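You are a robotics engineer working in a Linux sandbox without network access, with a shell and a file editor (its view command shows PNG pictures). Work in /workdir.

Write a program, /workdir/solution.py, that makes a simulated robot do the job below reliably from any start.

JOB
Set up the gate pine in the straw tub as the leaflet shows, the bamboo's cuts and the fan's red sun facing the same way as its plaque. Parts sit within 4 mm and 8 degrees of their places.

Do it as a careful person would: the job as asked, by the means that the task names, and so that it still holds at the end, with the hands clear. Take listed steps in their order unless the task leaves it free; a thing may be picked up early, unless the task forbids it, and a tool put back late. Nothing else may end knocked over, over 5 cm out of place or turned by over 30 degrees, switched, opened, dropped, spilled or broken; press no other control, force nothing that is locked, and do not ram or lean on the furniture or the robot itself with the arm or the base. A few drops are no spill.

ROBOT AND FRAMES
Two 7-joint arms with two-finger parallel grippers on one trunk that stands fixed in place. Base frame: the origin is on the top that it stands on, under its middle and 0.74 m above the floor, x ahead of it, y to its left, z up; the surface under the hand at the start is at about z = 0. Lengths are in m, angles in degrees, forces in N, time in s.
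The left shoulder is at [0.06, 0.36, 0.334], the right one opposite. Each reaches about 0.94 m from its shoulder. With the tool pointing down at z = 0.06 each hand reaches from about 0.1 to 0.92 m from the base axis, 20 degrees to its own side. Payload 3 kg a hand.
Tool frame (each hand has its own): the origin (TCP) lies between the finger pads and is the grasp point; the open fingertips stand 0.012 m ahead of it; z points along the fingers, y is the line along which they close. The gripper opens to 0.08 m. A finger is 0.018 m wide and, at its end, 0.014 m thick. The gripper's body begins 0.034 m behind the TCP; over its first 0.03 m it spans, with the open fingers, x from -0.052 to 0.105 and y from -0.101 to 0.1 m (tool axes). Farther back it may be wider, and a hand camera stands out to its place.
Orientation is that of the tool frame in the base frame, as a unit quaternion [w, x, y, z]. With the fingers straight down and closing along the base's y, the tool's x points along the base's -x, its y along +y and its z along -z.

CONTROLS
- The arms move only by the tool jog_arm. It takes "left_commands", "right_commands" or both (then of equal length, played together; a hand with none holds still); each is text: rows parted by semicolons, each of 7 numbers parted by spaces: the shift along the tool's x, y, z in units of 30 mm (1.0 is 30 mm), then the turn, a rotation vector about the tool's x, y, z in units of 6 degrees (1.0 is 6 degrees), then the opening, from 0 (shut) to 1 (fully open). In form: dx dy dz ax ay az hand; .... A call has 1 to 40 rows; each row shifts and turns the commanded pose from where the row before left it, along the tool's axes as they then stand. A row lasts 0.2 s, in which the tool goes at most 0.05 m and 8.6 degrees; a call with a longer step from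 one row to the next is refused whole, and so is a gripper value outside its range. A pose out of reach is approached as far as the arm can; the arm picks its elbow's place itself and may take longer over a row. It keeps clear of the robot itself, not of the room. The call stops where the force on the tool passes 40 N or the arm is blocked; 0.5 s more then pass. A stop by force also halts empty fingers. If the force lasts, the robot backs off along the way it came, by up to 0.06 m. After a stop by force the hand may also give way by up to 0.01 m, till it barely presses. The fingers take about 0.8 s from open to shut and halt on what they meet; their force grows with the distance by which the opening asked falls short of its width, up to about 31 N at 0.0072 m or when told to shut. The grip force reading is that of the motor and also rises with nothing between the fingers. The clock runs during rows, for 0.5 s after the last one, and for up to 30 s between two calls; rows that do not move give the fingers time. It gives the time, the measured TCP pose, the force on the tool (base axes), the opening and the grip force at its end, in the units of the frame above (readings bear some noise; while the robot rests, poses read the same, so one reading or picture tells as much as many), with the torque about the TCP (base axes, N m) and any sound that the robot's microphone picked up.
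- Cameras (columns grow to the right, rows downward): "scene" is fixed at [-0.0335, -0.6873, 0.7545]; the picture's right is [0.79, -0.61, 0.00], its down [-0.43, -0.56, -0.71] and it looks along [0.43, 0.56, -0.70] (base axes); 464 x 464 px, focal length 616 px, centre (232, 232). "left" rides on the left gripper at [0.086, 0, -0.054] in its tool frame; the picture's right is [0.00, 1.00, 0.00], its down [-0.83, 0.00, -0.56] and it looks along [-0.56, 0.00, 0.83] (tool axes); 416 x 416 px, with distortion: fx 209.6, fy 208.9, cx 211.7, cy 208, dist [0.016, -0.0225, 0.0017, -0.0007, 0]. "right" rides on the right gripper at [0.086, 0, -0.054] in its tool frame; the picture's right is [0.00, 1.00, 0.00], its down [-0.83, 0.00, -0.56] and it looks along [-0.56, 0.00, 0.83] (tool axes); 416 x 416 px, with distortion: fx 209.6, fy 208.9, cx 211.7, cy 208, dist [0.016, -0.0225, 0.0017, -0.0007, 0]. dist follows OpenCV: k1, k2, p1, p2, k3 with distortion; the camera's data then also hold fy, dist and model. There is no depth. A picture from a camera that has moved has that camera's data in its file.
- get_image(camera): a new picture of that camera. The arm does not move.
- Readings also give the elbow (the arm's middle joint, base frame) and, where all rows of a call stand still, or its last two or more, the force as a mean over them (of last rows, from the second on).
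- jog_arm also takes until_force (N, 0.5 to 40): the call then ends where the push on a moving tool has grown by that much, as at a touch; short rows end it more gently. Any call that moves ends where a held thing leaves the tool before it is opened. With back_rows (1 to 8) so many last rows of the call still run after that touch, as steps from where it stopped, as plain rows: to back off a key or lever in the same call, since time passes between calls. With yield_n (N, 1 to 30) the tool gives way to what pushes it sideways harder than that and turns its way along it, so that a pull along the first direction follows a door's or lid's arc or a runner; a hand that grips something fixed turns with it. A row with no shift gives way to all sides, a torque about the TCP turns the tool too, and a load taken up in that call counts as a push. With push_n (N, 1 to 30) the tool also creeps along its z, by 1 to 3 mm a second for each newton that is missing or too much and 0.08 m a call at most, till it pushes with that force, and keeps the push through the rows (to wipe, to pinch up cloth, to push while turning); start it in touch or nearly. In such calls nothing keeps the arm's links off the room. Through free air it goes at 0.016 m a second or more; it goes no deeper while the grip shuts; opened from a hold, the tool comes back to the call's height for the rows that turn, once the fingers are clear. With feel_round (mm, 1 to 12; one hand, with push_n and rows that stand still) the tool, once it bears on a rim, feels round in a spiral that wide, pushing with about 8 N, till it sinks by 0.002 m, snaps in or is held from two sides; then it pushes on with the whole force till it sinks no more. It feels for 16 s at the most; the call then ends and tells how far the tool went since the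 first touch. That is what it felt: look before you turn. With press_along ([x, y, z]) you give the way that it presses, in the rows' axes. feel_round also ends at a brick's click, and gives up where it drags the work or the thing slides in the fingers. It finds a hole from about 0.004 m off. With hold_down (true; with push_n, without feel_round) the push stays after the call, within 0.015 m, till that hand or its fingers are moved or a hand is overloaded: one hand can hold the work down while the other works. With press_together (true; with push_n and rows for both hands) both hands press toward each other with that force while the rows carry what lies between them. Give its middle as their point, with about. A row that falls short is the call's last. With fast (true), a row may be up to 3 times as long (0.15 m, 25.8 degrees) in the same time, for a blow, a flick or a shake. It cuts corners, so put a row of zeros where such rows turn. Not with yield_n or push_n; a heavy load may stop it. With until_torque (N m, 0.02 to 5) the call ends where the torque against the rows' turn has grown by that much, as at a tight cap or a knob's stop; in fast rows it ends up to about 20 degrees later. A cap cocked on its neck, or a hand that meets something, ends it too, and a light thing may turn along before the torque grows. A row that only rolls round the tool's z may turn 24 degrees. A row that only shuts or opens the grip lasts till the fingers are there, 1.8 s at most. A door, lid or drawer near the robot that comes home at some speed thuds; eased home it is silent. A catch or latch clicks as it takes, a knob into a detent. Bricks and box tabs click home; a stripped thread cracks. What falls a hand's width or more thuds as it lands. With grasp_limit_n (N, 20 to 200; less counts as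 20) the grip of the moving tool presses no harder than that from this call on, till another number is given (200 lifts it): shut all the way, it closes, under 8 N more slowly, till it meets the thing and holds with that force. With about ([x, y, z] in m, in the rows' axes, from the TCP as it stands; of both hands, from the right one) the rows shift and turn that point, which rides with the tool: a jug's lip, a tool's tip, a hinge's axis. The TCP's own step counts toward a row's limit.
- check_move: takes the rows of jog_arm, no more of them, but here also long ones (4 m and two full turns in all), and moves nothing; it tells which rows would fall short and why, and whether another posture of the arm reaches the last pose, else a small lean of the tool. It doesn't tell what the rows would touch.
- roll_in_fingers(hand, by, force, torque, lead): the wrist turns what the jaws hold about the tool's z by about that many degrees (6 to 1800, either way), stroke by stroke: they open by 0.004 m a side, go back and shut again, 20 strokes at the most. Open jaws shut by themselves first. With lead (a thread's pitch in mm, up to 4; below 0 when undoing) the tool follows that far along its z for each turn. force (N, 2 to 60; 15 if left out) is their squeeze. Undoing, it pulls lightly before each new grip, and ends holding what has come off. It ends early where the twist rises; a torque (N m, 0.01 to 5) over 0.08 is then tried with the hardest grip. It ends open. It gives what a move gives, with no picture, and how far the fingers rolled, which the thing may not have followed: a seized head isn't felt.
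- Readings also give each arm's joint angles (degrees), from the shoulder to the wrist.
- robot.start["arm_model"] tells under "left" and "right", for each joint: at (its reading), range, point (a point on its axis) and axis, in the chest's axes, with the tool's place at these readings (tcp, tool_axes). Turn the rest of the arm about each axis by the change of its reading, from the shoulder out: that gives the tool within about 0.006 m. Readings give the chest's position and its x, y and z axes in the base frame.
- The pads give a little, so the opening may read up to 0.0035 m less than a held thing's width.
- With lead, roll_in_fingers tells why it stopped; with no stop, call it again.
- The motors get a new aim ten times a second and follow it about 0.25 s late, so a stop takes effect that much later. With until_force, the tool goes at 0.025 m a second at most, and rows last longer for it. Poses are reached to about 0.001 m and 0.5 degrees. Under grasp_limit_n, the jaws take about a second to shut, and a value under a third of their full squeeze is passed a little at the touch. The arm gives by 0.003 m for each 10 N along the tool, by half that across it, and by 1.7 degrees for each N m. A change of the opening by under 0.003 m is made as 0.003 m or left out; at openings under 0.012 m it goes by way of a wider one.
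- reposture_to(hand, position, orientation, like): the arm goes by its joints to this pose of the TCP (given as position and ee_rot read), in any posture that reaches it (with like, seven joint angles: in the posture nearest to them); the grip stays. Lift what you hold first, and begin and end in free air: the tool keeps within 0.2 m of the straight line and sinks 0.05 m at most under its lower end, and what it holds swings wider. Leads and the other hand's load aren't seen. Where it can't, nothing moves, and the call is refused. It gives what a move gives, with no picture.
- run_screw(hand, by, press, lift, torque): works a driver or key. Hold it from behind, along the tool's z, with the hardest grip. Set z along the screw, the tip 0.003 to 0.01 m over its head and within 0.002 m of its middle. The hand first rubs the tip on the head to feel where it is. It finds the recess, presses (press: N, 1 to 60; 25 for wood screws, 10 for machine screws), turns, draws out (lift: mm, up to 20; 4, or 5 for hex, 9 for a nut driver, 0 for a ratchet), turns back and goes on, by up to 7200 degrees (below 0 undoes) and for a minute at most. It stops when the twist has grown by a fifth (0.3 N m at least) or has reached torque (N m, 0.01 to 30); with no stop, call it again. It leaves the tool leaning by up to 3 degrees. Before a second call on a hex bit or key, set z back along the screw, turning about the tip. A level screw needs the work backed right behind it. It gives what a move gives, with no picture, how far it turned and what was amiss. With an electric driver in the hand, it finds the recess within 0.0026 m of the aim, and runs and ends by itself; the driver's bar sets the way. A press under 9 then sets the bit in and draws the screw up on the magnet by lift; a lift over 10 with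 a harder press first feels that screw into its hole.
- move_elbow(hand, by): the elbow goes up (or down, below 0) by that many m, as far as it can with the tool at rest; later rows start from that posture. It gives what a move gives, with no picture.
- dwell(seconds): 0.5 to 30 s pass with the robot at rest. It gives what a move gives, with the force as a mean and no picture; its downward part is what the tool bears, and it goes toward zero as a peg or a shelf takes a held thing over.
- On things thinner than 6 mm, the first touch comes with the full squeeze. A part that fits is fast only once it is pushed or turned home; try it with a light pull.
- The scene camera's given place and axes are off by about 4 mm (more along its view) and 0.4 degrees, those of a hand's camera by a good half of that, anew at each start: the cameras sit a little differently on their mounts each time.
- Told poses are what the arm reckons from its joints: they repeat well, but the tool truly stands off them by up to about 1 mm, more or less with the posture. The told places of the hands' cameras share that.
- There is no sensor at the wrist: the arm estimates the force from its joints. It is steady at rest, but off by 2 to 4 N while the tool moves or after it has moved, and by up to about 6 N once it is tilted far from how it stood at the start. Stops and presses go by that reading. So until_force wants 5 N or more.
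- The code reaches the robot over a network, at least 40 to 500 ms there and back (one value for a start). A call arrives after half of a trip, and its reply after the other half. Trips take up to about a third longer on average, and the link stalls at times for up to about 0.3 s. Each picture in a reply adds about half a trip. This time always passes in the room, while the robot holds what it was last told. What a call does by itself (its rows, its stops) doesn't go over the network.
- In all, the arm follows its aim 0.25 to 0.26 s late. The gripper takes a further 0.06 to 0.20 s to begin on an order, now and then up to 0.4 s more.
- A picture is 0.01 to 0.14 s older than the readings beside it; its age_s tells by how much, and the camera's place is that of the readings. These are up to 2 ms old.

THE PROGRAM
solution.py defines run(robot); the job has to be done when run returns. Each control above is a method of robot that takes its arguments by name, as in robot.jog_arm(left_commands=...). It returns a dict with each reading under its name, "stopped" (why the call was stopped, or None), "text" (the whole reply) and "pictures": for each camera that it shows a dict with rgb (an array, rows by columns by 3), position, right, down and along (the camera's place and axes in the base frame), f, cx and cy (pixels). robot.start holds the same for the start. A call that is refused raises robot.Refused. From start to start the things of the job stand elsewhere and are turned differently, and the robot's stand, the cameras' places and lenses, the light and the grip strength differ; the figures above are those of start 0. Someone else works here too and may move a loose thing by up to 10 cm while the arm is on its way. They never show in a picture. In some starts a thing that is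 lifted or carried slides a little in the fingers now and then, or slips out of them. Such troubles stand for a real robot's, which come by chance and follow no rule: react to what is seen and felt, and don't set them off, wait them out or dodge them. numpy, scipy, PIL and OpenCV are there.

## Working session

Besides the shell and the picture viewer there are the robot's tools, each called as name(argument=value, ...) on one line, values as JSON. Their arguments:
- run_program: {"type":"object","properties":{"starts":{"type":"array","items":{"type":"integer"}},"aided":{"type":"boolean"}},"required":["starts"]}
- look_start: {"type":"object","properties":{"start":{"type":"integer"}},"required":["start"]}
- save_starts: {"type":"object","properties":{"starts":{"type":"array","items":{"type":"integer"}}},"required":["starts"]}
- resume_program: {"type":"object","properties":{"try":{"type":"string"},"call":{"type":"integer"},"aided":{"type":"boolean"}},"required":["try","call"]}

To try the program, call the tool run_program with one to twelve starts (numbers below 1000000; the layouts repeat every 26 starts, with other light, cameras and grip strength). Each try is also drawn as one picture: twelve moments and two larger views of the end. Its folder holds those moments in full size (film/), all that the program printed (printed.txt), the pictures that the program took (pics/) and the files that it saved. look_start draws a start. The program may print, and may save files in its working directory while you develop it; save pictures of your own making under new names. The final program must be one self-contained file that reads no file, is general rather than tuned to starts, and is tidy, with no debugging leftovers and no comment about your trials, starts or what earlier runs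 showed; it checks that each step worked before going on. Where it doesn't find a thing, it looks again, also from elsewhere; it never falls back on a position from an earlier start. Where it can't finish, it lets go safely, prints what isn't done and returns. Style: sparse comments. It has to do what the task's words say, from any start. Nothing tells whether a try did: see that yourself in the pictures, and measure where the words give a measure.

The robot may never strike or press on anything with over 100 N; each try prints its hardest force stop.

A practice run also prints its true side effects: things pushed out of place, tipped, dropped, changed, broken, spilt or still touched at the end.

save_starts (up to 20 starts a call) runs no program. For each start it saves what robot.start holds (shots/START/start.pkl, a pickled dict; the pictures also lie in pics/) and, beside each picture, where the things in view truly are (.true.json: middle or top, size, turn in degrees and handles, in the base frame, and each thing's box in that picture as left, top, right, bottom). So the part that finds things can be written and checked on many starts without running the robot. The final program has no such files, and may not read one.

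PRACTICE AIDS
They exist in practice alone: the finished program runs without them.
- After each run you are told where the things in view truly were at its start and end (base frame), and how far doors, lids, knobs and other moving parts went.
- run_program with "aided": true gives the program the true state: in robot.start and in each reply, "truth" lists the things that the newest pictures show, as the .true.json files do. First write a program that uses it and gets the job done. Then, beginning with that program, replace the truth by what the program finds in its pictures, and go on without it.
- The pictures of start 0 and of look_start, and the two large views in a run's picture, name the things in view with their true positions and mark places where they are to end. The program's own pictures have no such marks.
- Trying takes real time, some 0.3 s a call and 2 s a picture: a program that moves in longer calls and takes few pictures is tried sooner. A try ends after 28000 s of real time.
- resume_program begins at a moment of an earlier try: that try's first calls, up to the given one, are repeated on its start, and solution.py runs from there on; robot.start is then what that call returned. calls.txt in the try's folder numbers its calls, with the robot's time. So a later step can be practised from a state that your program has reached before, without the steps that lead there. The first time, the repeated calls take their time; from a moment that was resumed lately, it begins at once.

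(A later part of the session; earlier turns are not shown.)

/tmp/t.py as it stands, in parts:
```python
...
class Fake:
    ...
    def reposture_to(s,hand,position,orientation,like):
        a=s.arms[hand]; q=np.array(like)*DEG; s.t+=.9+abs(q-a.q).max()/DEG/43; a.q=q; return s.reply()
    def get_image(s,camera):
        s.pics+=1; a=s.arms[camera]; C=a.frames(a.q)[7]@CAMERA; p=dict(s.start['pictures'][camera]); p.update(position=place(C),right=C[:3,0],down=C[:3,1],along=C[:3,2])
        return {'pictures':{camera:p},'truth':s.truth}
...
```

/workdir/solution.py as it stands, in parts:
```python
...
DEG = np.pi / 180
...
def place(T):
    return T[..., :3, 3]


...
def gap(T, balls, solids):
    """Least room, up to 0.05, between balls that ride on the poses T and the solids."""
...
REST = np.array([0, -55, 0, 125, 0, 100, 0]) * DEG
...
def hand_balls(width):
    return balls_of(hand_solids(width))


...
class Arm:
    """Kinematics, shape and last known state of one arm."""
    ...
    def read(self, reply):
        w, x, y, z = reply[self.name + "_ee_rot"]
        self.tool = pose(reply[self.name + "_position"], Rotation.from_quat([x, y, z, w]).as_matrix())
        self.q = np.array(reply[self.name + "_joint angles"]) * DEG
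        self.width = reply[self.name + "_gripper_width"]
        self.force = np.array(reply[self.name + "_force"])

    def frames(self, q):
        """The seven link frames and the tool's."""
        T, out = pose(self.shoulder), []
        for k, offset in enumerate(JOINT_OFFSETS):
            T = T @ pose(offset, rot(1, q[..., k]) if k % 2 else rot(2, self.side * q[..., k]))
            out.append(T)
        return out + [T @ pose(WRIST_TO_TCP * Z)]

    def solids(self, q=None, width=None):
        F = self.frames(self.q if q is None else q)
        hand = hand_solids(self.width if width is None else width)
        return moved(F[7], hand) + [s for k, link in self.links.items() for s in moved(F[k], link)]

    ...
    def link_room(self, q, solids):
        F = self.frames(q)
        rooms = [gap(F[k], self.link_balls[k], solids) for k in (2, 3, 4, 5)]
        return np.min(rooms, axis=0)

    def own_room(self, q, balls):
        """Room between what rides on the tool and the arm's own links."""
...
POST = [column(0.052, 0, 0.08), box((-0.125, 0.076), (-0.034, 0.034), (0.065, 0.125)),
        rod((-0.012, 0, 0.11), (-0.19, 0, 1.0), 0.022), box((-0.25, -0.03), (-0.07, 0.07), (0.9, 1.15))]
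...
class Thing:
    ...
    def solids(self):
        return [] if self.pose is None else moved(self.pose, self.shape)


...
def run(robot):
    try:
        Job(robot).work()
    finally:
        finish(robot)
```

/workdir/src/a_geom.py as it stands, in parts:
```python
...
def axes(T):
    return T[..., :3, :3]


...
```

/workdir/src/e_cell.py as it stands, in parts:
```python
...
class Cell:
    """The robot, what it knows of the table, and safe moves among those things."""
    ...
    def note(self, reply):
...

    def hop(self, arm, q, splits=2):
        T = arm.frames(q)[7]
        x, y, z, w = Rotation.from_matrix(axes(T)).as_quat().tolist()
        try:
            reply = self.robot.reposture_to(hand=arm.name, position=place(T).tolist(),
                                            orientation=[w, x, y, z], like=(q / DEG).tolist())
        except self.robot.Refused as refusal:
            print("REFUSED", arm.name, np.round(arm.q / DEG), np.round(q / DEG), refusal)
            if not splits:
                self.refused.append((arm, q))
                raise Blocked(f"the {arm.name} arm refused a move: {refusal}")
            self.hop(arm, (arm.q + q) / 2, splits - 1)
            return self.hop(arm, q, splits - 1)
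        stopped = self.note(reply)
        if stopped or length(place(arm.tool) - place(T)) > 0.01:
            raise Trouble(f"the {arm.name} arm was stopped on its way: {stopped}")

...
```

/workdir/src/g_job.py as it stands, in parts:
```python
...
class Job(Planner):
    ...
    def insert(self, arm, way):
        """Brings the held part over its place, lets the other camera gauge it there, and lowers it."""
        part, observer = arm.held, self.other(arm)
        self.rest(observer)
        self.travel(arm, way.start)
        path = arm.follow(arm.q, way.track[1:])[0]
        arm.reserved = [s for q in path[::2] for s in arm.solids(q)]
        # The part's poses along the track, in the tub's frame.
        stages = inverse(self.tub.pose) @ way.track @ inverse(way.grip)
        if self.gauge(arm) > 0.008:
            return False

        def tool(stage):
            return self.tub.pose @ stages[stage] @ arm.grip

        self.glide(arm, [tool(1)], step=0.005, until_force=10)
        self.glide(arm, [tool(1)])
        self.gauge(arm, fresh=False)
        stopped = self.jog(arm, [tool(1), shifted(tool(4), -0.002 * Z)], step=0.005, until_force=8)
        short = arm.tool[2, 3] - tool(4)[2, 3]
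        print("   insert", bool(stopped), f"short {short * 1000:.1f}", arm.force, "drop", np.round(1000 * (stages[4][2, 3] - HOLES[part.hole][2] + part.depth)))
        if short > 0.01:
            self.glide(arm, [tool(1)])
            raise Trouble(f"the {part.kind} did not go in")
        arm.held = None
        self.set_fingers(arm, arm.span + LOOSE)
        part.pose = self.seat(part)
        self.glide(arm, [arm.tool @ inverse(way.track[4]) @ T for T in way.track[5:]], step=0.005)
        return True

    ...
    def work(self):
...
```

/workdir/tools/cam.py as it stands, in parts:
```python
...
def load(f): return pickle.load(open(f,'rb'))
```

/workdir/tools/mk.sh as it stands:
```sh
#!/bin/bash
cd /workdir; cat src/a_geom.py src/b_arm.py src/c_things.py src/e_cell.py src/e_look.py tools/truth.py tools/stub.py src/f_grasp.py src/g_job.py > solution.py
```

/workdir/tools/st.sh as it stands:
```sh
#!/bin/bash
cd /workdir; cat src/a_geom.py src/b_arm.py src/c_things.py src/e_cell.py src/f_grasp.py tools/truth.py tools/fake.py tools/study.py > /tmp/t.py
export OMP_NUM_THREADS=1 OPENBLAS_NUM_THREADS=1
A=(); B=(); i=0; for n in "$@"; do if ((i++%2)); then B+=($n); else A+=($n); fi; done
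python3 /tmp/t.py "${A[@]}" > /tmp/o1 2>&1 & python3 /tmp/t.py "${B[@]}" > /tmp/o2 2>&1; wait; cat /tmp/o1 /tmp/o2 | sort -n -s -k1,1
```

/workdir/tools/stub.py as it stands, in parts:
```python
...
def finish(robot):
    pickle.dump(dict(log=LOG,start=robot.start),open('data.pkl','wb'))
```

View /workdir/runs/012_start56/film.png

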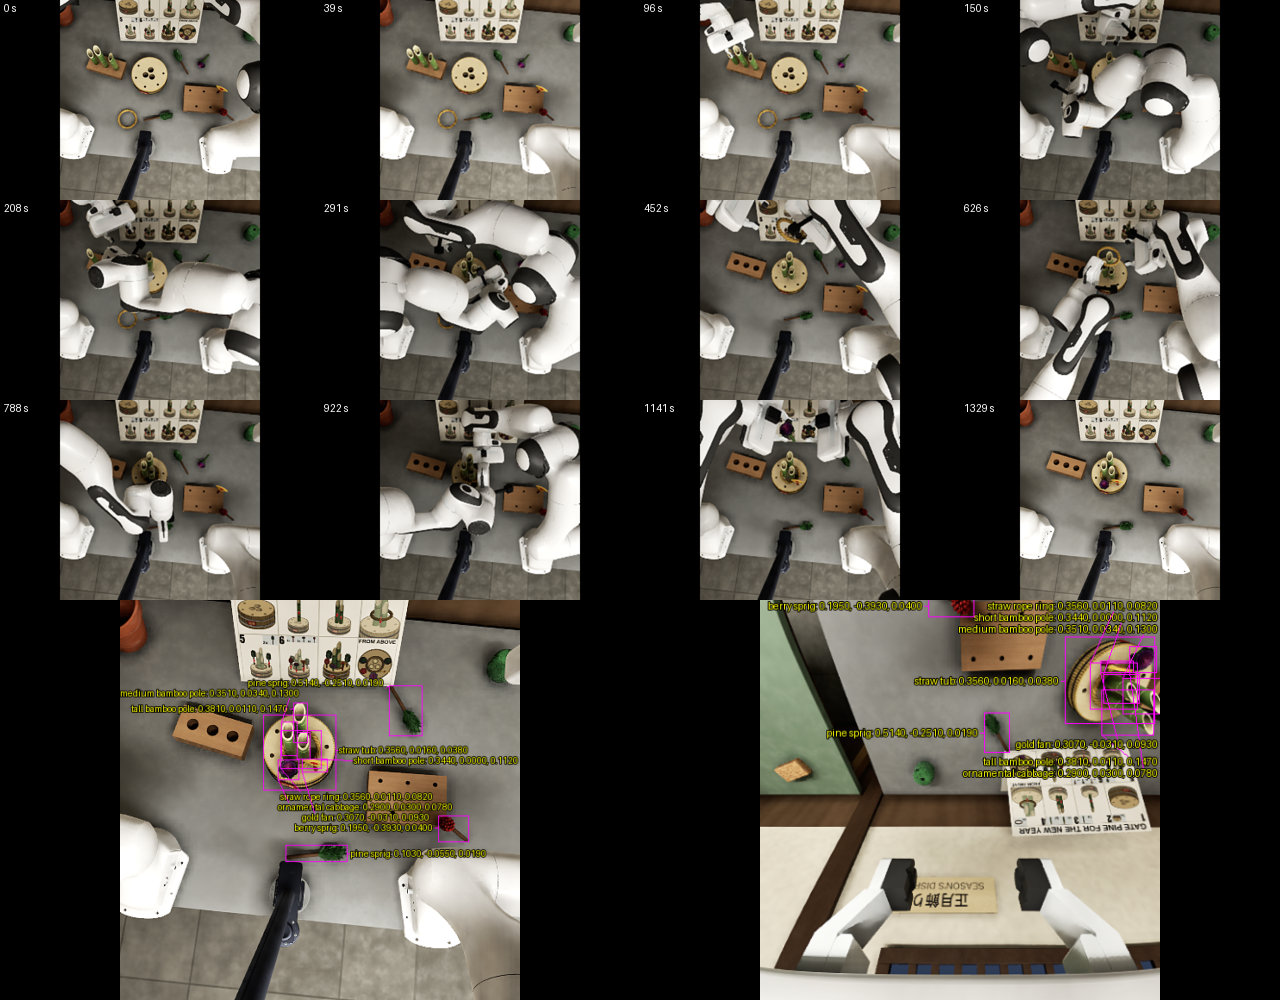

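```bash
cd /workdir && sed -n 43,62p runs/012_start56/printed.txt | cut -c1-150; cat > /tmp/q.py <<'EOF'
exec(open('/workdir/solution.py').read().split('def run(')[0])
d=pickle.load(open('/workdir/runs/012_start56/data.pkl','rb'))
print(np.array(d['start']['arm_model']['left']['range']).T)
for i,l in enumerate(d['log']):
    if l['tag'] in('gauge ring','gauge pine','stays pine','locate pine'): print(i,l['tag'],l['arm'],{k:np.round(v/DEG).astype(int).tolist() for k,v in l['q'].items()})
EOF
python3 /tmp/q.py | sed -n '1,2p;7,34p'; ls runs/012_start56/pics/*.png | wc -l
```

```text
REFUSED left [  2. -55.  72. 151. 126. -11.  24.] [ -1. -46.  64. 140.  96.  16. -43.] it found no way there; nothing moved
REFUSED left [  -2.  -34.   54.  129.   64.   40. -110.] [-45.   6.  81. 128.  56.  61.  -5.] it found no way there; nothing moved
   gauge ring [-3.  1.  0.] tilt 18 0 yaw 146.0 148
TROUBLE the left arm did not get through: stopped in row 11 (left hand): the force on the tool changed by as much as was asked (hand on the other arm)
   place left 3.1
   gauge ring [-3. -2. -2.] tilt 18 0 yaw 145.0 148
   gauge ring [ 4. -2. -0.] tilt 18 0 yaw -106.0 -102
TROUBLE the ring slipped out of the left hand
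pine: pick left price 2.2 [ 1.  3. 62.] 75
TROUBLE the pine slipped out of the left hand
REFUSED left [ 15.  -8.  47. 120.  18.  33. -34.] [ 14. -61.  -9. 128.  51.  84.  10.] it found no way there; nothing moved
REFUSED left [ 15. -34.  18. 124.  34.  58. -12.] [ 14. -61.  -9. 128.  51.  84.  10.] it found no way there; nothing moved
TROUBLE the left arm was stopped on its way: stopped (left hand): the arm was blocked; the commanded pose is now the measured one
pine: pick left price 5.2 [-1.  3. 12.] 105
TROUBLE the left arm did not get through: stopped in row 14 (left hand): the force on the tool changed by as much as was asked; the commanded pose now
pine: pick left price 4.1 [-1.  3. 61.] 90
TROUBLE the left arm did not get through: stopped in row 13 (left hand): the force on the tool changed by as much as was asked; the commanded pose now
pine: pick right price 2.1 [-1.  3. 62.] 75
   place right 1.1
   gauge pine [-0.  0.  0.] tilt 0 0 yaw -152.0 -152
[[-164.  -99. -164.    6. -164.  -33. -209.]
 [ 164.   99.  164.  174.  164.  179.  119.]]
45 gauge ring right {'left': [-65, 28, 89, 134, 44, 74, -37], 'right': [6, -42, 41, 146, 29, 48, 81]}
46 gauge ring right {'left': [-65, 28, 89, 134, 44, 74, -37], 'right': [-4, -18, 25, 142, 64, 78, 81]}
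47 gauge ring right {'left': [-68, 40, 94, 135, 34, 68, -27], 'right': [14, -33, 24, 148, 47, 51, 67]}
48 gauge ring right {'left': [-68, 40, 94, 135, 34, 68, -27], 'right': [-7, -31, 30, 154, 81, 72, 67]}
49 gauge ring right {'left': [-7, -69, 88, 152, 156, 0, 12], 'right': [-7, -31, 30, 154, 81, 72, 67]}
50 gauge ring right {'left': [-67, 40, 94, 135, 34, 68, -27], 'right': [14, -33, 23, 148, 47, 51, 67]}
51 gauge ring right {'left': [-67, 40, 94, 135, 34, 68, -27], 'right': [10, -46, 35, 155, 66, 48, -143]}
52 gauge ring right {'left': [-7, -69, 88, 152, 157, 0, 11], 'right': [10, -46, 35, 155, 66, 48, -143]}
53 gauge ring right {'left': [-67, 40, 94, 135, 34, 68, -28], 'right': [0, -36, 33, 148, 63, 58, 26]}
54 gauge ring right {'left': [-67, 40, 94, 135, 34, 68, -28], 'right': [19, -23, 56, 138, -38, 65, -100]}
55 gauge ring right {'left': [-67, 40, 94, 135, 34, 68, -27], 'right': [2, -37, 35, 146, 48, 56, 67]}
56 gauge ring right {'left': [-67, 40, 94, 135, 34, 68, -27], 'right': [-9, -31, 31, 154, 81, 73, 67]}
57 gauge ring right {'left': [-6, -68, 87, 153, 158, 0, 9], 'right': [-9, -31, 31, 154, 81, 74, 67]}
58 locate pine left {'left': [-27, -37, 102, 158, 110, 53, 10], 'right': [-9, -31, 31, 154, 81, 73, 67]}
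59 locate pine left {'left': [-17, -24, 100, 158, 110, 38, -172], 'right': [-9, -31, 31, 154, 81, 74, 67]}
60 stays pine left {'left': [32, 18, 39, 141, -4, 40, -180], 'right': [0, -55, 0, 125, 0, 100, 0]}
61 locate pine left {'left': [0, -55, 0, 125, 0, 100, 0], 'right': [0, -55, 0, 125, 0, 100, 0]}
62 locate pine right {'left': [0, -55, 0, 125, 0, 100, 0], 'right': [0, -55, 0, 125, 0, 100, 0]}
63 locate pine left {'left': [33, 17, 41, 145, 37, 29, -30], 'right': [0, -55, 0, 125, 0, 100, 0]}
64 locate pine left {'left': [79, 23, 1, 124, 18, 58, -59], 'right': [0, -55, 0, 125, 0, 100, 0]}
65 locate pine left {'left': [121, 22, -42, 126, 26, 64, 94], 'right': [0, -55, 0, 125, 0, 100, 0]}
66 stays pine left {'left': [47, 27, 30, 126, 8, 46, -10], 'right': [0, -55, 0, 125, 0, 100, 0]}
67 locate pine left {'left': [49, 24, 26, 130, 15, 49, -3], 'right': [0, -55, 0, 125, 0, 100, 0]}
68 locate pine left {'left': [44, 23, 26, 131, 27, 58, -142], 'right': [0, -55, 0, 125, 0, 100, 0]}
69 stays pine left {'left': [6, 32, 62, 148, -22, 22, 7], 'right': [0, -55, 0, 125, 0, 100, 0]}
70 locate pine left {'left': [29, 42, 30, 100, -34, 50, -45], 'right': [0, -55, 0, 125, 0, 100, 0]}
71 locate pine left {'left': [36, 54, 21, 71, -12, 84, -170], 'right': [0, -55, 0, 125, 0, 100, 0]}
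72 stays pine right {'left': [0, -55, 0, 125, 0, 100, 0], 'right': [-37, 37, 56, 131, -20, 49, -181]}
118
```

```bash
cd /workdir && cat > /tmp/q.py <<'EOF'
exec(open('/workdir/solution.py').read().split('def run(')[0])
d=pickle.load(open('/workdir/runs/012_start56/data.pkl','rb'))
A={h:Arm(h,d['start']) for h in('left','right')}
def rep(h,a,b,other=REST):
    arm=A[h]; o=A['right' if h=='left' else 'left']; a,b=np.array(a)*DEG,np.array(b)*DEG
    q=a+np.linspace(0,1,7)[:,None]*(b-a); hb=hand_balls(.08)
    print(h,'tcp',np.round(place(arm.frames(q)[7])[[0,3,6]],2).tolist())
    print('  post',np.round(1000*np.minimum(gap(arm.frames(q)[7],hb,POST),arm.link_room(q,POST))),'own',np.round(1000*arm.own_room(q,hb)),'other',np.round(1000*np.minimum(gap(arm.frames(q)[7],hb,o.solids(other)),arm.link_room(q,o.solids(other)))))
rep('left',[15,-8,47,120,18,33,-34],[14,-61,-9,128,51,84,10])
rep('left',[0,-41,39,137,-10,37,-119],[15,-37,43,134,-104,-10,-137])
rep('right',[44,-27,22,141,-105,28,8],[38,-90,16,165,-110,-24,53])
rep('left',[-2,-34,54,129,64,40,-110],[-45,6,81,128,56,61,-5])
rep('left',[2,-55,72,151,126,-11,24],[-1,-46,64,140,96,16,-43])
EOF
python3 /tmp/q.py; grep -n "" runs/012_start56/calls.txt | awk '$2>780 && $2<830' | head -30 | tr '\n' ';'; ls runs/012_start56/film
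```

```text
left tcp [[0.33, -0.2, 0.44], [0.4, 0.02, 0.59], [0.28, 0.22, 0.73]]
  post [50. 50. 50. 50. 50. 50. 50.] own [50. 50. 50. 50. 50. 50. 50.] other [50. 50. 50. 50. 50. 50. 50.]
left tcp [[0.43, 0.04, 0.52], [0.36, -0.09, 0.56], [0.21, -0.14, 0.48]]
  post [50. 50. 50. 50. 50. 50. 50.] own [50. 50. 50. 50. 50. 50. 50.] other [50. 50. 50. 50. 50. 50. 50.]
right tcp [[0.29, 0.11, 0.47], [0.19, 0.02, 0.54], [0.08, -0.07, 0.53]]
  post [50. 50. 50. 50. 50. 50. 50.] own [50. 50. 50. 50. 50. 50. 50.] other [50. 50. 50. 50. 50. 50. 50.]
left tcp [[0.33, -0.14, 0.48], [0.4, -0.09, 0.34], [0.42, -0.05, 0.31]]
  post [50. 50. 50. 50. 50. 50. 50.] own [50. 50. 50. 50. 50. 50. 50.] other [50. 50. 50. 50. 50. 50. 50.]
left tcp [[0.32, 0.03, 0.4], [0.32, -0.05, 0.43], [0.32, -0.1, 0.45]]
  post [45. 45. 45. 48. 50. 50. 50.] own [50. 50. 50. 50. 50. 50. 50.] other [50. 50. 50. 50. 50. 50. 50.]
403:403 783.1 s jog_arm;404:404 785.3 s jog_arm;405:405 787.8 s jog_arm;406:406 789.4 s reposture_to;407:407 791.7 s reposture_to;408:408 792.8 s jog_arm;409:409 793.0 s get_image;410:410 794.4 s jog_arm;411:411 798.2 s reposture_to;412:412 798.4 s get_image;413:413 805.3 s reposture_to;414:414 808.2 s reposture_to;415:415 809.9 s jog_arm;416:416 813.0 s reposture_to;417:417 816.0 s reposture_to;418:418 816.9 s jog_arm;419:419 817.1 s get_image;420:420 821.1 s jog_arm;421:421 822.6 s jog_arm;422:422 825.3 s jog_arm;00_0s.png
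01_39s.png
02_96s.png
03_150s.png
04_208s.png
05_291s.png
06_452s.png
07_626s.png
08_788s.png
09_922s.png
10_1141s.png
11_1329s.png
```

```bash
cd /workdir && awk '/get_image/{n++} n>=61 && n<=62' runs/012_start56/calls.txt | tr '\n' ';'; python3 - <<'EOF'
exec(open('/workdir/solution.py').read().split('def run(')[0])
d=pickle.load(open('/workdir/runs/012_start56/data.pkl','rb'))
print(d['start']['pictures']['scene']['position']); a=Arm('right',d['start']); print([np.round(place(T),2).tolist() for T in a.frames(REST)])
EOF
```

```text
352 671.3 s get_image;353 675.1 s jog_arm;354 676.6 s jog_arm;355 678.4 s jog_arm;356 680.4 s jog_arm;357 683.5 s reposture_to;358 685.7 s reposture_to;359 687.8 s reposture_to;360 688.0 s get_image;[ 0.0127 -0.0619  1.1218]
[[0.06, -0.36, 0.33], [0.06, -0.36, 0.33], [0.06, -0.36, 0.33], [-0.15, -0.36, 0.58], [0.18, -0.36, 0.79], [0.18, -0.36, 0.79], [0.27, -0.36, 0.81], [0.3, -0.36, 0.6]]
```

```bash
cd /workdir && awk '/get_image/{n++} n>=64 && n<=65' runs/012_start56/calls.txt | tr '\n' ';'; cat > /tmp/probe.py <<'EOF'
def run(robot):
    c=Cell(robot); a=c.left
    print(np.round(a.q/DEG),np.round(c.right.q/DEG))
    def go(q,tag):
        q=np.array(q)*DEG; T=a.frames(q)[7]; x,y,z,w=Rotation.from_matrix(axes(T)).as_quat().tolist()
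        try:
            r=robot.reposture_to(hand='left',position=place(T).tolist(),orientation=[w,x,y,z],like=(q/DEG).tolist()); c.note(r)
            print(tag,np.round(a.q/DEG),r['stopped'],r['time_s'],r['text'][:300].replace('\n',' | '))
        except robot.Refused as e: print(tag,'refused',e)
    go([15,-8,47,120,18,33,-34],'a')
    go([14,-61,-9,128,51,84,10],'b')
    go([15,-34,18,124,34,58,-12],'c')
    go([14,-61,-9,128,51,84,10],'d')
    go([14.5,-48,4,126,42,71,-1],'e')
    robot.get_image(camera='scene')
    go([14,-61,-9,128,51,84,10],'f')
    robot.get_image(camera='scene')
EOF
cat src/a_geom.py src/b_arm.py src/c_things.py src/e_cell.py /tmp/probe.py > solution.py
```

```text
367 697.3 s get_image;368 700.2 s jog_arm;369 702.0 s reposture_to;370 704.0 s reposture_to;371 706.2 s reposture_to;372 707.5 s reposture_to;373 713.4 s reposture_to;374 716.3 s reposture_to;375 719.9 s reposture_to;376 722.6 s reposture_to;377 725.4 s reposture_to;378 726.5 s reposture_to;379 727.7 s jog_arm;380 727.9 s get_image;381 729.2 s jog_arm;382 733.4 s reposture_to;383 735.0 s reposture_to;384 736.5 s jog_arm;
```

run_program(starts=[56], aided=true)

```text
start 56: the program ran to its end; ended at 8 s after 8 calls; force stops 0; side effects: none; picture: runs/013_start56/film.png
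truly, at the start (base frame, m): straw tub middle [0.356, 0.016, 0.038], turned -102.0 degrees; tall bamboo pole middle [0.395, 0.246, 0.125], turned -67.0 degrees; medium bamboo pole middle [0.384, 0.192, 0.108], turned -142.0 degrees; short bamboo pole middle [0.405, 0.3, 0.09], turned -82.0 degrees; straw rope ring middle [0.13, 0.106, 0.007], turned -10.0 degrees; pine sprig middle [0.153, -0.052, 0.019], turned 17.0 degrees; pine sprig middle [0.461, -0.142, 0.019], turned 122.0 degrees; berry sprig middle [0.195, -0.393, 0.04], turned -53.0 degrees; ornamental cabbage middle [0.486, -0.268, 0.014], turned -117.0 degrees; gold fan middle [0.307, -0.339, 0.069], turned -113.0 degrees; leaflet middle [0.666, -0.004, 0.133], turned -86.0 degrees; twine ball middle [0.66, -0.51, 0.035], turned -90.0 degrees; clay flower pot middle [0.66, 0.53, 0.07], turned -90.0 degrees; pole stand middle [0.395, 0.246, 0.02], turned -102.0 degrees; sprig stand middle [0.265, -0.27, 0.021], turned -88.0 degrees
truly, at the end (base frame, m): straw tub middle [0.356, 0.016, 0.038], turned -102.0 degrees; tall bamboo pole middle [0.395, 0.246, 0.125], turned -67.0 degrees; medium bamboo pole middle [0.384, 0.192, 0.108], turned -142.0 degrees; short bamboo pole middle [0.405, 0.3, 0.09], turned -82.0 degrees; straw rope ring middle [0.13, 0.106, 0.007], turned -10.0 degrees; pine sprig middle [0.153, -0.052, 0.019], turned 17.0 degrees; pine sprig middle [0.461, -0.142, 0.019], turned 122.0 degrees; berry sprig middle [0.195, -0.393, 0.04], turned -53.0 degrees; ornamental cabbage middle [0.486, -0.268, 0.014], turned -117.0 degrees; gold fan middle [0.307, -0.339, 0.069], turned -113.0 degrees; leaflet middle [0.666, -0.004, 0.133], turned -86.0 degrees; twine ball middle [0.66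, -0.51, 0.035], turned -90.0 degrees; sprig stand middle [0.265, -0.27, 0.021], turned -88.0 degrees
[  5.  -4.   3. 121.   0.  63.   8.] [  6.   9.   3. 116.  -0.  56.   9.]
a [ 16.  -8.  46. 120.  17.  33. -34.] None 2.1 time_s: 2.1 | left_position: [0.3331, -0.1992, 0.4453] | left_ee_rot: [0.253, 0.649, 0.705, -0.134] | left_force: [2.5, 1.0, -0.3] | left_ft_torque: [0.13, 0.18, -0.16] | left_gripper_width: 0.0801 | left_grasp_force: 0.1 | left_joint angles: [15.8, -7.8, 46.3, 119.8, 17.4, 33.4, -33.5] | left_elbow: [0.057, 0.2989
b refused it found no way there; nothing moved
c [ 15. -34.  18. 124.  34.  58. -12.] None 4.1 time_s: 4.1 | left_position: [0.4042, 0.0237, 0.5909] | left_ee_rot: [0.226, 0.281, 0.902, -0.237] | left_force: [0.6, 0.7, -1.8] | left_ft_torque: [-0.02, -0.16, -0.01] | left_gripper_width: 0.0801 | left_grasp_force: 0.1 | left_joint angles: [15.1, -34.0, 18.0, 124.0, 33.8, 57.8, -11.8] | left_elbow: [-0.0552, 0.
d refused it found no way there; nothing moved
e [ 14. -48.   4. 126.  42.  71.  -1.] None 5.6 time_s: 5.6 | left_position: [0.3582, 0.1327, 0.6704] | left_ee_rot: [0.2, 0.126, 0.9, -0.367] | left_force: [1.9, 1.1, -2.3] | left_ft_torque: [-0.12, -0.03, -0.37] | left_gripper_width: 0.0801 | left_grasp_force: 0.0 | left_joint angles: [14.4, -48.1, 4.0, 126.2, 42.2, 70.9, -0.8] | left_elbow: [-0.1159, 0.3991, 
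f [ 14. -61.  -9. 128.  51.  84.  10.] None 7.2 time_s: 7.2 | left_position: [0.276, 0.223, 0.7304] | left_ee_rot: [0.142, 0.042, 0.844, -0.516] | left_force: [1.8, -0.3, -1.1] | left_ft_torque: [0.18, -0.15, 0.04] | left_gripper_width: 0.0801 | left_grasp_force: 0.0 | left_joint angles: [14.2, -61.1, -9.0, 128.0, 50.6, 83.8, 10.4] | left_elbow: [-0.1672, 0.4311
```

```bash
cd /workdir
sed -i 's/stages = inverse(self.tub.pose) @ way.track @ inverse(way.grip)/stages = inverse(self.tub.pose) @ way.track @ inverse(arm.grip)/' src/g_job.py
sed -i '/print("REFUSED"/d; s/def hop(self, arm, q, splits=2)/def hop(self, arm, q, splits=3)/' src/e_cell.py
cat > tools/spy.py <<'EOF'
class Spy:
    """dev only: logs every call"""
    def __init__(s,r): s.r=r; s.start=r.start; s.Refused=r.Refused; s.f=open('spy.txt','w'); s.n=0
    def __getattr__(s,name):
        def call(**k):
            short={a:(v if not isinstance(v,str) or len(v)<60 else '%d rows'%(v.count(';')+1)) for a,v in k.items() if a not in('position','orientation')}
            if 'like' in short: short['like']=np.round(short['like']).astype(int).tolist()
            try: r=getattr(s.r,name)(**k)
            except s.Refused as e: s.f.write(f'- {name} {short} REFUSED {e}\n'); raise
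            s.n+=1; h=k.get('hand') or ('left' if 'left_commands' in k else 'right')
            more='' if name=='get_image' else f"t={r['time_s']} p={r[h+'_position']} q={np.round(r[h+'_joint angles']).astype(int).tolist()} w={r[h+'_gripper_width']} F={r[h+'_force']} {r.get('sound') or ''} {r['stopped'] or ''}"
            s.f.write(f'{s.n} {name} {short} {more}\n'); s.f.flush(); return r
        return call
_print=print
SPY=[]
def print(*a):
    _print(*a)
    if SPY: SPY[0].f.write('## '+' '.join(map(str,a))+'\n')
def run(robot):
    SPY[:]=[Spy(robot)]
    try: Job(SPY[0]).work()
    finally: finish(robot)
EOF
python3 - <<'EOF'
s=open('/workdir/src/g_job.py').read()
s=s[:s.index("def run(robot)")]+'''def run(robot):
    Job(robot).work()
'''
open('/workdir/src/g_job.py','w').write(s)
EOF
sed -i 's#src/g_job.py > solution.py#src/g_job.py tools/spy.py > solution.py#' tools/mk.sh; tools/mk.sh; python3 -c "import ast;ast.parse(open('solution.py').read())"; df -h /workdir | tail -1
```

```text
/dev/vda        252G  1.8G   80G   3% /
```

run_program(starts=[52,53,59,64], aided=true)

```text
start 52: the program ran to its end; ended at 1139 s after 532 calls; force stops 0; side effects: pine berries is still touched; picture: runs/014_start52/film.png
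truly, at the start (base frame, m): straw tub middle [0.263, -0.027, 0.038], turned -76.0 degrees; tall bamboo pole middle [0.372, 0.279, 0.125], turned -87.0 degrees; medium bamboo pole middle [0.343, 0.232, 0.108], turned -162.0 degrees; short bamboo pole middle [0.401, 0.326, 0.09], turned -102.0 degrees; straw rope ring middle [0.167, 0.196, 0.007], turned -1.0 degrees; pine sprig middle [0.454, -0.173, 0.019], turned 171.0 degrees; pine sprig middle [0.343, -0.402, 0.019], turned -90.0 degrees; berry sprig middle [0.579, -0.237, 0.018], turned 39.0 degrees; ornamental cabbage middle [0.456, -0.041, 0.014], turned -151.0 degrees; gold fan middle [0.36, -0.32, 0.069], turned -115.0 degrees; leaflet middle [0.646, 0.116, 0.133], turned -84.0 degrees; sprig stand middle [0.32, -0.25, 0.021], turned -90.0 degrees; twine ball middle [0.66, -0.51, 0.035], turned -90.0 degrees; clay flower pot middle [0.66, 0.53, 0.07], turned -90.0 degrees; pole stand middle [0.372, 0.279, 0.02], turned -122.0 degrees
truly, at the end (base frame, m): straw tub middle [0.263, -0.027, 0.038], turned -76.0 degrees; tall bamboo pole middle [0.286, -0.022, 0.147], turned -76.0 degrees; medium bamboo pole middle [0.251, -0.013, 0.13], turned -76.0 degrees; short bamboo pole middle [0.26, -0.046, 0.112], turned -75.0 degrees; straw rope ring middle [0.27, -0.029, 0.082], turned -174.0 degrees; pine sprig middle [0.272, 0.041, 0.108], turned -67.0 degrees; pine sprig middle [0.305, -0.084, 0.108], turned -26.0 degrees; berry sprig middle [0.279, -0.36, 0.573], turned 54.0 degrees; ornamental cabbage middle [0.198, -0.042, 0.078], turned -61.0 degrees; gold fan middle [0.24, -0.092, 0.093], turned -76.0 degrees
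1.  0.] tilt 0 0 yaw -76.0 -76
   insert True short -0.7 [ 0.4 -4.3  0.5] drop -0.0
   placed short pole [ 1. -1. -1.] tilt 0 yaw 1
medium pole: pick left price 2.5 [ -2.  -3. 154.] 64
   place left 1.8
   gauge medium pole [ 0.  0. -0.] tilt 0 0 yaw -76.0 -76
   gauge medium pole [ 0.  0. -1.] tilt 0 0 yaw -75.0 -76
   insert False short -2.2 [ 3.1 -1.5  0.3] drop 5.0
   placed medium pole [-0. -1. -1.] tilt 0 yaw 0
ring: pick right price 9.4 [-23. -39.   8.] 0
   place right None
   handover left [-31.  37.   1.] 72 5.8
   gauge ring [-1. -1. -0.] tilt 36 36 yaw -33.0 -33
   place left 5.3
   gauge ring [ -1.  -1. -14.] tilt 19 0 yaw -54.0 -56
   place left 4.0
   gauge ring [-0.  0.  0.] tilt 18 0 yaw -173.0 -176
   gauge ring [-0.  0. -0.] tilt 19 0 yaw -173.0 -176
   insert False short -1.4 [1.3 3.6 1. ] drop 30.0
   placed ring [ 4. -3.  1.] tilt 0 yaw -98
pine: pick left price 2.2 [ -0.   2. 119.] 78
   place left 0.4
   gauge pine [ 0.  0. -0.] tilt 0 0 yaw -67.0 -66
   gauge pine [-0.  1. -0.] tilt 0 0 yaw -67.0 -66
   insert True short -0.3 [2.2 2.6 2.9] drop 0.0
   placed pine [ 1. -1.  0.] tilt 2 yaw 9
pine: pick right price 4.9 [ 0.  3. 36.] 120
   place right None
   handover left [  1.   0. 121.] 30 1.1
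   gauge pine [ 0. -1. -0.] tilt 58 58 yaw -162.0 -162
   place left 0.5
VIEW no clear way for the right arm
   gauge pine [ 1. -0. -1.] tilt 0 0 yaw -25.0 -26
   gauge pine [ 1. -1. -1.] tilt 0 0 yaw -26.0 -26
   insert True short 0.0 [-0.4  1.4  1.4] drop 0.0
   placed pine [-0.  0.  0.] tilt 0 yaw 50
fan: pick left price 3.5 [ -0.   0. 112.] 0
   place left 3.1
   gauge fan [ 1. -0. -1.] tilt 0 0 yaw -76.0 -76
   gauge fan [ 1.  0. -1.] tilt 0 0 yaw -76.0 -76
   insert False short -2.6 [-1.9 -0.4  2.1] drop 20.0
   placed fan [-1. -0.  0.] tilt 0 yaw 0
cabbage: pick left price 5.8 [ 0.  3. 42.] 105
   place left None
   handover right [-1. -1. 82.] 42 1.8
   gauge cabbage [-0.  0.  1.] tilt 35 35 yaw 29.0 14
   place right 1.4
   gauge cabbage [ 1. -1.  1.] tilt 1 0 yaw -61.0 -76
   gauge cabbage [ 1. -0. -0.] tilt 1 0 yaw -61.0 -76
   insert True short -0.5 [ 0.3 -1.3  1.8] drop 0.0
   placed cabbage [ 0.  1. -1.] tilt 0 yaw 15
berry: pick right price 3.3 [  0.   2. 100.] 54
   place right 1.6
TROUBLE the right arm did not get through: None
   place right 1.6
TROUBLE the right arm did not get through: None
   place right 1.6
TROUBLE the right arm did not get through: None
   place right 1.6
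TROUBLE the right arm did not get through: None

start 53: the program ran to its end; ended at 1344 s after 611 calls; force stops 0; side effects: none; picture: runs/014_start53/film.png
truly, at the start (base frame, m): straw tub middle [0.256, 0.101, 0.038], turned -158.0 degrees; tall bamboo pole middle [0.452, 0.352, 0.125], turned -56.0 degrees; medium bamboo pole middle [0.451, 0.297, 0.108], turned -131.0 degrees; short bamboo pole middle [0.453, 0.407, 0.09], turned -71.0 degrees; straw rope ring middle [0.264, 0.388, 0.007], turned 16.0 degrees; pine sprig middle [0.355, -0.328, 0.019], turned -82.0 degrees; pine sprig middle [0.476, 0.02, 0.019], turned 144.0 degrees; berry sprig middle [0.461, -0.178, 0.018], turned -51.0 degrees; gold fan middle [0.36, -0.22, 0.069], turned -115.0 degrees; leaflet middle [0.675, 0.029, 0.133], turned -89.0 degrees; pole stand middle [0.452, 0.352, 0.02], turned -91.0 degrees; clay flower pot middle [0.66, 0.63, 0.07], turned -90.0 degrees; sprig stand middle [0.32, -0.15, 0.021], turned -90.0 degrees
truly, at the end (base frame, m): straw tub middle [0.256, 0.101, 0.038], turned -158.0 degrees; tall bamboo pole middle [0.35, 0.359, 0.014], turned -158.0 degrees; medium bamboo pole middle [0.268, 0.115, 0.13], turned -158.0 degrees; short bamboo pole middle [0.454, 0.407, 0.09], turned -68.0 degrees; straw rope ring middle [0.266, 0.091, 0.082], turned 118.0 degrees; pine sprig middle [0.327, 0.1, 0.108], turned -78.0 degrees; pine sprig middle [0.206, 0.051, 0.108], turned -158.0 degrees; berry sprig middle [0.295, 0.157, 0.091], turned -168.0 degrees; ornamental cabbage middle [0.23, 0.163, 0.078], turned -32.0 degrees; gold fan middle [0.189, 0.114, 0.093], turned -158.0 degrees
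154.] 64
   place left 0.5
   gauge medium pole [-1. -0.  0.] tilt 0 0 yaw -158.0 -158
   gauge medium pole [-1.  0.  1.] tilt 0 0 yaw -158.0 -158
   insert True short -0.6 [ 1.3 -2.   5.8] drop 0.0
   placed medium pole [-1.  0. -1.] tilt 0 yaw 0
ring: pick right price 8.8 [ 34. -29.   8.] 0
TROUBLE the right arm did not get through: stopped in row 15 (right hand): the force on the tool changed by as much as was asked; the commanded pose now lies on the row's line, as far along as the tool got
ring: pick right price 8.8 [ 34. -29.   8.] 0
   place right None
   handover left [-41. -24.   1.] 72 4.3
   gauge ring [-0. -0.  0.] tilt 36 36 yaw -97.0 -96
   place left 4.0
   gauge ring [  2.   1. -14.] tilt 19 0 yaw 139.0 142
   place left 2.5
   gauge ring [ 0. -1.  0.] tilt 18 0 yaw 120.0 122
   gauge ring [ 0. -0. -0.] tilt 18 0 yaw 120.0 122
   insert False short -0.7 [-1.5  0.5  2.6] drop 30.0
   placed ring [ 9. -7.  1.] tilt 0 yaw -84
pine: pick left price 2.7 [  0.   2. 119.] 90
   place left 0.5
   gauge pine [-1.  0.  0.] tilt 0 0 yaw -78.0 -78
   gauge pine [-1. -0. -0.] tilt 0 0 yaw -78.0 -78
   insert True short -0.7 [0.6 1.3 5.2] drop -0.0
   placed pine [-0. -1.  0.] tilt 0 yaw 80
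pine: pick left price 2.5 [  0.   2. 119.] 90
   place left 0.6
   gauge pine [ 1. -0.  0.] tilt 0 0 yaw -158.0 -158
   gauge pine [ 0.  1. -0.] tilt 0 0 yaw -158.0 -158
   insert False short -0.4 [ 0.1 -1.6 11.1] drop 0.0
   placed pine [ 1. -0.  0.] tilt 0 yaw 0
fan: pick right price 3.0 [ -1.   0. 112.] 15
   place right 2.3
   gauge fan [-0. -1. -0.] tilt 0 0 yaw -158.0 -158
   gauge fan [-0. -1. -0.] tilt 0 0 yaw -158.0 -158
   insert False short -1.3 [-1.7  0.6  0. ] drop 15.0
   placed fan [0. 0. 0.] tilt 0 yaw 0
VIEW no clear way for the right arm
cabbage: pick right price 4.8 [ 0.  2. 82.] 54
   place right 1.9
VIEW the left arm refused a move: it found no way there; nothing moved
   gauge cabbage [-1.  1. -1.] tilt 1 0 yaw -32.0 -18
   gauge cabbage [-1.  1. -1.] tilt 1 0 yaw -32.0 -18
   insert True short 0.4 [-2.1  2.4  0.4] drop -0.0
   placed cabbage [-0.  1. -0.] tilt 1 yaw 126
berry: pick left price 5.6 [-1.  3. 17.] 90
   place left None
   handover right [ -1.  -1. 100.] 42 1.5
   gauge berry [-1. -0.  0.] tilt 67 67 yaw 17.0 17
   place right 0.9
   gauge berry [ 0.  1. -0.] tilt 0 0 yaw -168.0 -168
   gauge berry [ 1.  1. -1.] tilt 1 0 yaw -168.0 -168
   insert False short 0.5 [-5.3  0.7  5.8] drop -0.0
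   placed berry [-0.  0. -1.] tilt 0 yaw -10

start 59: the program ran to its end; ended at 1335 s after 630 calls; force stops 0; side effects: none; picture: runs/014_start59/film.png
truly, at the start (base frame, m): straw tub middle [0.347, 0.09, 0.038], turned -90.0 degrees; tall bamboo pole middle [0.432, 0.366, 0.125], turned -81.0 degrees; medium bamboo pole middle [0.408, 0.316, 0.108], turned -156.0 degrees; short bamboo pole middle [0.456, 0.415, 0.09], turned -96.0 degrees; straw rope ring middle [0.216, 0.345, 0.007], turned -62.0 degrees; pine sprig middle [0.465, 0.084, 0.019], turned 17.0 degrees; pine sprig middle [0.11, -0.178, 0.019], turned -45.0 degrees; berry sprig middle [0.228, 0.186, 0.018], turned 0.0 degrees; ornamental cabbage middle [0.521, -0.274, 0.014], turned -15.0 degrees; gold fan middle [0.36, -0.22, 0.069], turned -115.0 degrees; leaflet middle [0.658, 0.097, 0.133], turned -91.0 degrees; pole stand middle [0.432, 0.366, 0.02], turned -116.0 degrees; twine ball middle [0.66, -0.41, 0.035], turned -90.0 degrees; sprig stand middle [0.32, -0.15, 0.021], turned -90.0 degrees
truly, at the end (base frame, m): straw tub middle [0.343, 0.084, 0.038], turned -93.0 degrees; tall bamboo pole middle [0.367, 0.083, 0.147], turned -93.0 degrees; medium bamboo pole middle [0.335, 0.102, 0.13], turned -90.0 degrees; short bamboo pole middle [0.333, 0.067, 0.112], turned -91.0 degrees; straw rope ring middle [0.216, 0.345, 0.007], turned -62.0 degrees; pine sprig middle [0.346, 0.218, 0.019], turned -121.0 degrees; pine sprig middle [0.166, -0.085, 0.019], turned -66.0 degrees; berry sprig middle [0.009, 0.228, 0.018], turned -109.0 degrees; ornamental cabbage middle [0.521, -0.274, 0.014], turned -15.0 degrees; gold fan middle [0.288, 0.007, 0.005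], turned -138.0 degrees
8.] 0
TROUBLE the right arm did not get through: None
pine: pick left price 8.0 [  0.   2. 120.] 67
   place left 0.5
   gauge pine [-33.  -6.   9.] tilt 53 0 yaw -44.0 -60
   place left 0.5
   gauge pine [-0.  1.  1.] tilt 53 0 yaw -35.0 -50
   gauge pine [-0.  0.  0.] tilt 53 0 yaw -35.0 -50
   insert False short -1.2 [1.2 0.2 3.9] drop -0.0
   placed pine [ 38.  22. -12.] tilt 90 yaw -31
pine: pick right price 4.1 [-1.  3. 61.] 90
TROUBLE the right arm refused a move: it found no way there; nothing moved
TROUBLE the left arm was stopped on its way: stopped (left hand): the arm was blocked; the commanded pose is now the measured one
pine: pick right price 4.1 [-1.  3. 61.] 90
   place right 1.2
   gauge pine [-0.  1. -1.] tilt 0 0 yaw -151.0 -150
   gauge pine [-1.  0. -1.] tilt 0 0 yaw -150.0 -150
   insert True short 35.3 [-1.3  0.3 -1.7] drop 10.0
TROUBLE the pine did not go in
   place right 1.2
   gauge pine [ 0.  0. -1.] tilt 1 0 yaw -151.0 -150
   gauge pine [-1.  0. -0.] tilt 0 0 yaw -151.0 -150
   insert True short 35.3 [-1.2 -0.2 -1.5] drop 10.0
TROUBLE the pine did not go in
fan: pick right price 2.5 [  3.   0. 110.] 60
   place right 0.8
   gauge fan [-0.  1. -0.] tilt 1 0 yaw -90.0 -90
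   gauge fan [0. 1. 0.] tilt 1 0 yaw -90.0 -90
   insert True short 44.6 [-0.4  0.4 -0.5] drop 0.0
TROUBLE the fan did not go in
   place right 0.8
   gauge fan [ 0.  1. -0.] tilt 1 0 yaw -90.0 -90
   gauge fan [ 0.  1. -0.] tilt 1 0 yaw -90.0 -90
   insert True short 44.6 [-0.8  1.4 -0.3] drop 0.0
TROUBLE the fan did not go in
   place right 0.8
   gauge fan [0. 1. 0.] tilt 2 0 yaw -90.0 -90
   gauge fan [ 0.  2. -0.] tilt 1 0 yaw -90.0 -90
   insert True short 44.6 [ 0.   0.9 -0.2] drop 0.0
TROUBLE the fan did not go in
   place right 0.8
   gauge fan [ 0.  8. -1.] tilt 5 0 yaw -90.0 -90
   place right 0.9
   gauge fan [-0. -0. -0.] tilt 5 0 yaw -90.0 -90
   gauge fan [ 0. -1. -1.] tilt 5 0 yaw -90.0 -90
   insert True short 45.0 [-0.3 -0.6 -0.3] drop 0.0
TROUBLE the fan did not go in
TROUBLE no view of the cabbage
TROUBLE no view of the cabbage
TROUBLE no view of the cabbage
TROUBLE no view of the cabbage
VIEW no clear way for the left arm
VIEW no clear way for the left arm
VIEW no clear way for the left arm
berry: pick right price 6.3 [ 0.  3. 29.] 90
TROUBLE the right arm refused a move: it found no way there; nothing moved
berry: pick right price 6.3 [ 0.  3. 29.] 90
TROUBLE the berry has moved
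TROUBLE no grip for the berry
TROUBLE no grip for the berry

start 64: the program ran to its end; ended at 1158 s after 578 calls; force stops 2, the hardest at 40 N; side effects: pine berries on the floor; picture: runs/014_start64/film.png
truly, at the start (base frame, m): straw tub middle [0.347, -0.01, 0.038], turned -90.0 degrees; tall bamboo pole middle [0.34, 0.252, 0.125], turned -52.0 degrees; medium bamboo pole middle [0.343, 0.197, 0.108], turned -127.0 degrees; short bamboo pole middle [0.338, 0.307, 0.09], turned -67.0 degrees; straw rope ring middle [0.146, 0.151, 0.007], turned 103.0 degrees; pine sprig middle [0.481, -0.011, 0.019], turned 159.0 degrees; pine sprig middle [0.186, -0.258, 0.019], turned -156.0 degrees; berry sprig middle [0.165, -0.061, 0.018], turned -170.0 degrees; ornamental cabbage middle [0.376, -0.423, 0.014], turned -102.0 degrees; gold fan middle [0.427, -0.291, 0.069], turned -112.0 degrees; leaflet middle [0.645, -0.018, 0.133], turned -91.0 degrees; twine ball middle [0.66, -0.51, 0.035], turned -90.0 degrees; sprig stand middle [0.383, -0.223, 0.021], turned -87.0 degrees; pole stand middle [0.34, 0.252, 0.02], turned -87.0 degrees
truly, at the end (base frame, m): straw tub middle [0.347, -0.01, 0.038], turned -90.0 degrees; tall bamboo pole middle [0.375, -0.013, 0.148], turned -88.0 degrees; medium bamboo pole middle [0.349, 0.013, 0.175], turned -92.0 degrees; short bamboo pole middle [0.338, -0.027, 0.112], turned -88.0 degrees; straw rope ring middle [0.203, 0.037, 0.007], turned -167.0 degrees; pine sprig middle [0.302, -0.204, 0.019], turned 11.0 degrees; pine sprig middle [0.154, -0.3, 0.018], turned 37.0 degrees; ornamental cabbage middle [0.28, -0.01, 0.078], turned 6.0 degrees; gold fan middle [0.31, -0.067, 0.093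], turned -64.0 degrees
 insert True short 159.6 [-1.6  4.2  1.2] drop 25.0
TROUBLE the ring did not go in
   place left 2.0
   gauge ring [ 1. -1.  1.] tilt 16 0 yaw -55.0 -60
   gauge ring [ 1. -1.  1.] tilt 16 0 yaw -55.0 -60
   insert True short 163.8 [-1.6  2.1  1.3] drop 20.0
TROUBLE the ring did not go in
   place left 2.0
   gauge ring [ 0. -0.  1.] tilt 16 0 yaw -54.0 -60
   gauge ring [-0.  0.  1.] tilt 16 0 yaw -54.0 -60
   insert True short 163.6 [-2.5  3.   1.9] drop 20.0
TROUBLE the ring did not go in
   place left 2.0
   gauge ring [ 0.  1. -0.] tilt 16 0 yaw -54.0 -60
   gauge ring [ 0. -0. -0.] tilt 15 0 yaw -54.0 -60
   insert True short 163.4 [-1.1  3.4  3.4] drop 20.0
TROUBLE the ring did not go in
pine: pick left price 9.4 [  0.   2. 119.] 90
TROUBLE the pine was not between the fingers (0.0389)
pine: pick left price 13.3 [ -0.   2. 119.] 83
   place left 0.8
   gauge pine [-10. -12.   4.] tilt 25 0 yaw -68.0 -50
   place left 0.9
   gauge pine [-0. -1.  1.] tilt 26 0 yaw -67.0 -50
   gauge pine [-0. -1.  1.] tilt 26 0 yaw -67.0 -50
   insert True short 36.8 [-0.5  3.9  3.9] drop -0.0
TROUBLE the pine did not go in
   place left 0.9
   gauge pine [-0. -1.  1.] tilt 27 0 yaw -67.0 -50
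   gauge pine [-0. -1.  1.] tilt 28 0 yaw -67.0 -50
   insert True short 35.8 [-2.7  4.8  2.2] drop -0.0
TROUBLE the pine did not go in
   place left 0.9
   gauge pine [ 0. -2.  1.] tilt 28 0 yaw -66.0 -50
   gauge pine [0. 1. 1.] tilt 29 0 yaw -66.0 -50
   insert True short 36.0 [-1.8  3.9  1.4] drop -0.0
TROUBLE the pine did not go in
pine: pick left price 2.6 [  0.   2. 120.] 54
TROUBLE the left arm did not get through: stopped in row 8 (left hand): the held thing left the tool; the commanded pose is now the measured one
pine: pick left price 3.9 [  0.   1. 120.] 42
TROUBLE the pine has moved
TROUBLE no grip for the pine
TROUBLE no grip for the pine
fan: pick right price 3.1 [ 2.  2. 73.] 75
   place right 2.1
   gauge fan [-1.  1. -0.] tilt 0 0 yaw -90.0 -90
   gauge fan [-1. -0.  0.] tilt 1 0 yaw -91.0 -90
   insert False short -2.3 [-8.7  5.3 -0.3] drop 20.0
   placed fan [2. 1. 0.] tilt 2 yaw 26
cabbage: pick right price 4.6 [ 0.  2. 81.] 78
   place right 0.8
   gauge cabbage [-1. -0.  0.] tilt 1 0 yaw 6.0 20
   gauge cabbage [-1.  0. -0.] tilt 1 0 yaw 6.0 20
   insert False short -0.7 [ 6.9  1.4 -0.4] drop 0.0
   placed cabbage [-0.  1. -0.] tilt 1 yaw 96
TROUBLE no grip for the berry
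TROUBLE no view of the berry
TROUBLE no view of the berry
TROUBLE no view of the berry
```

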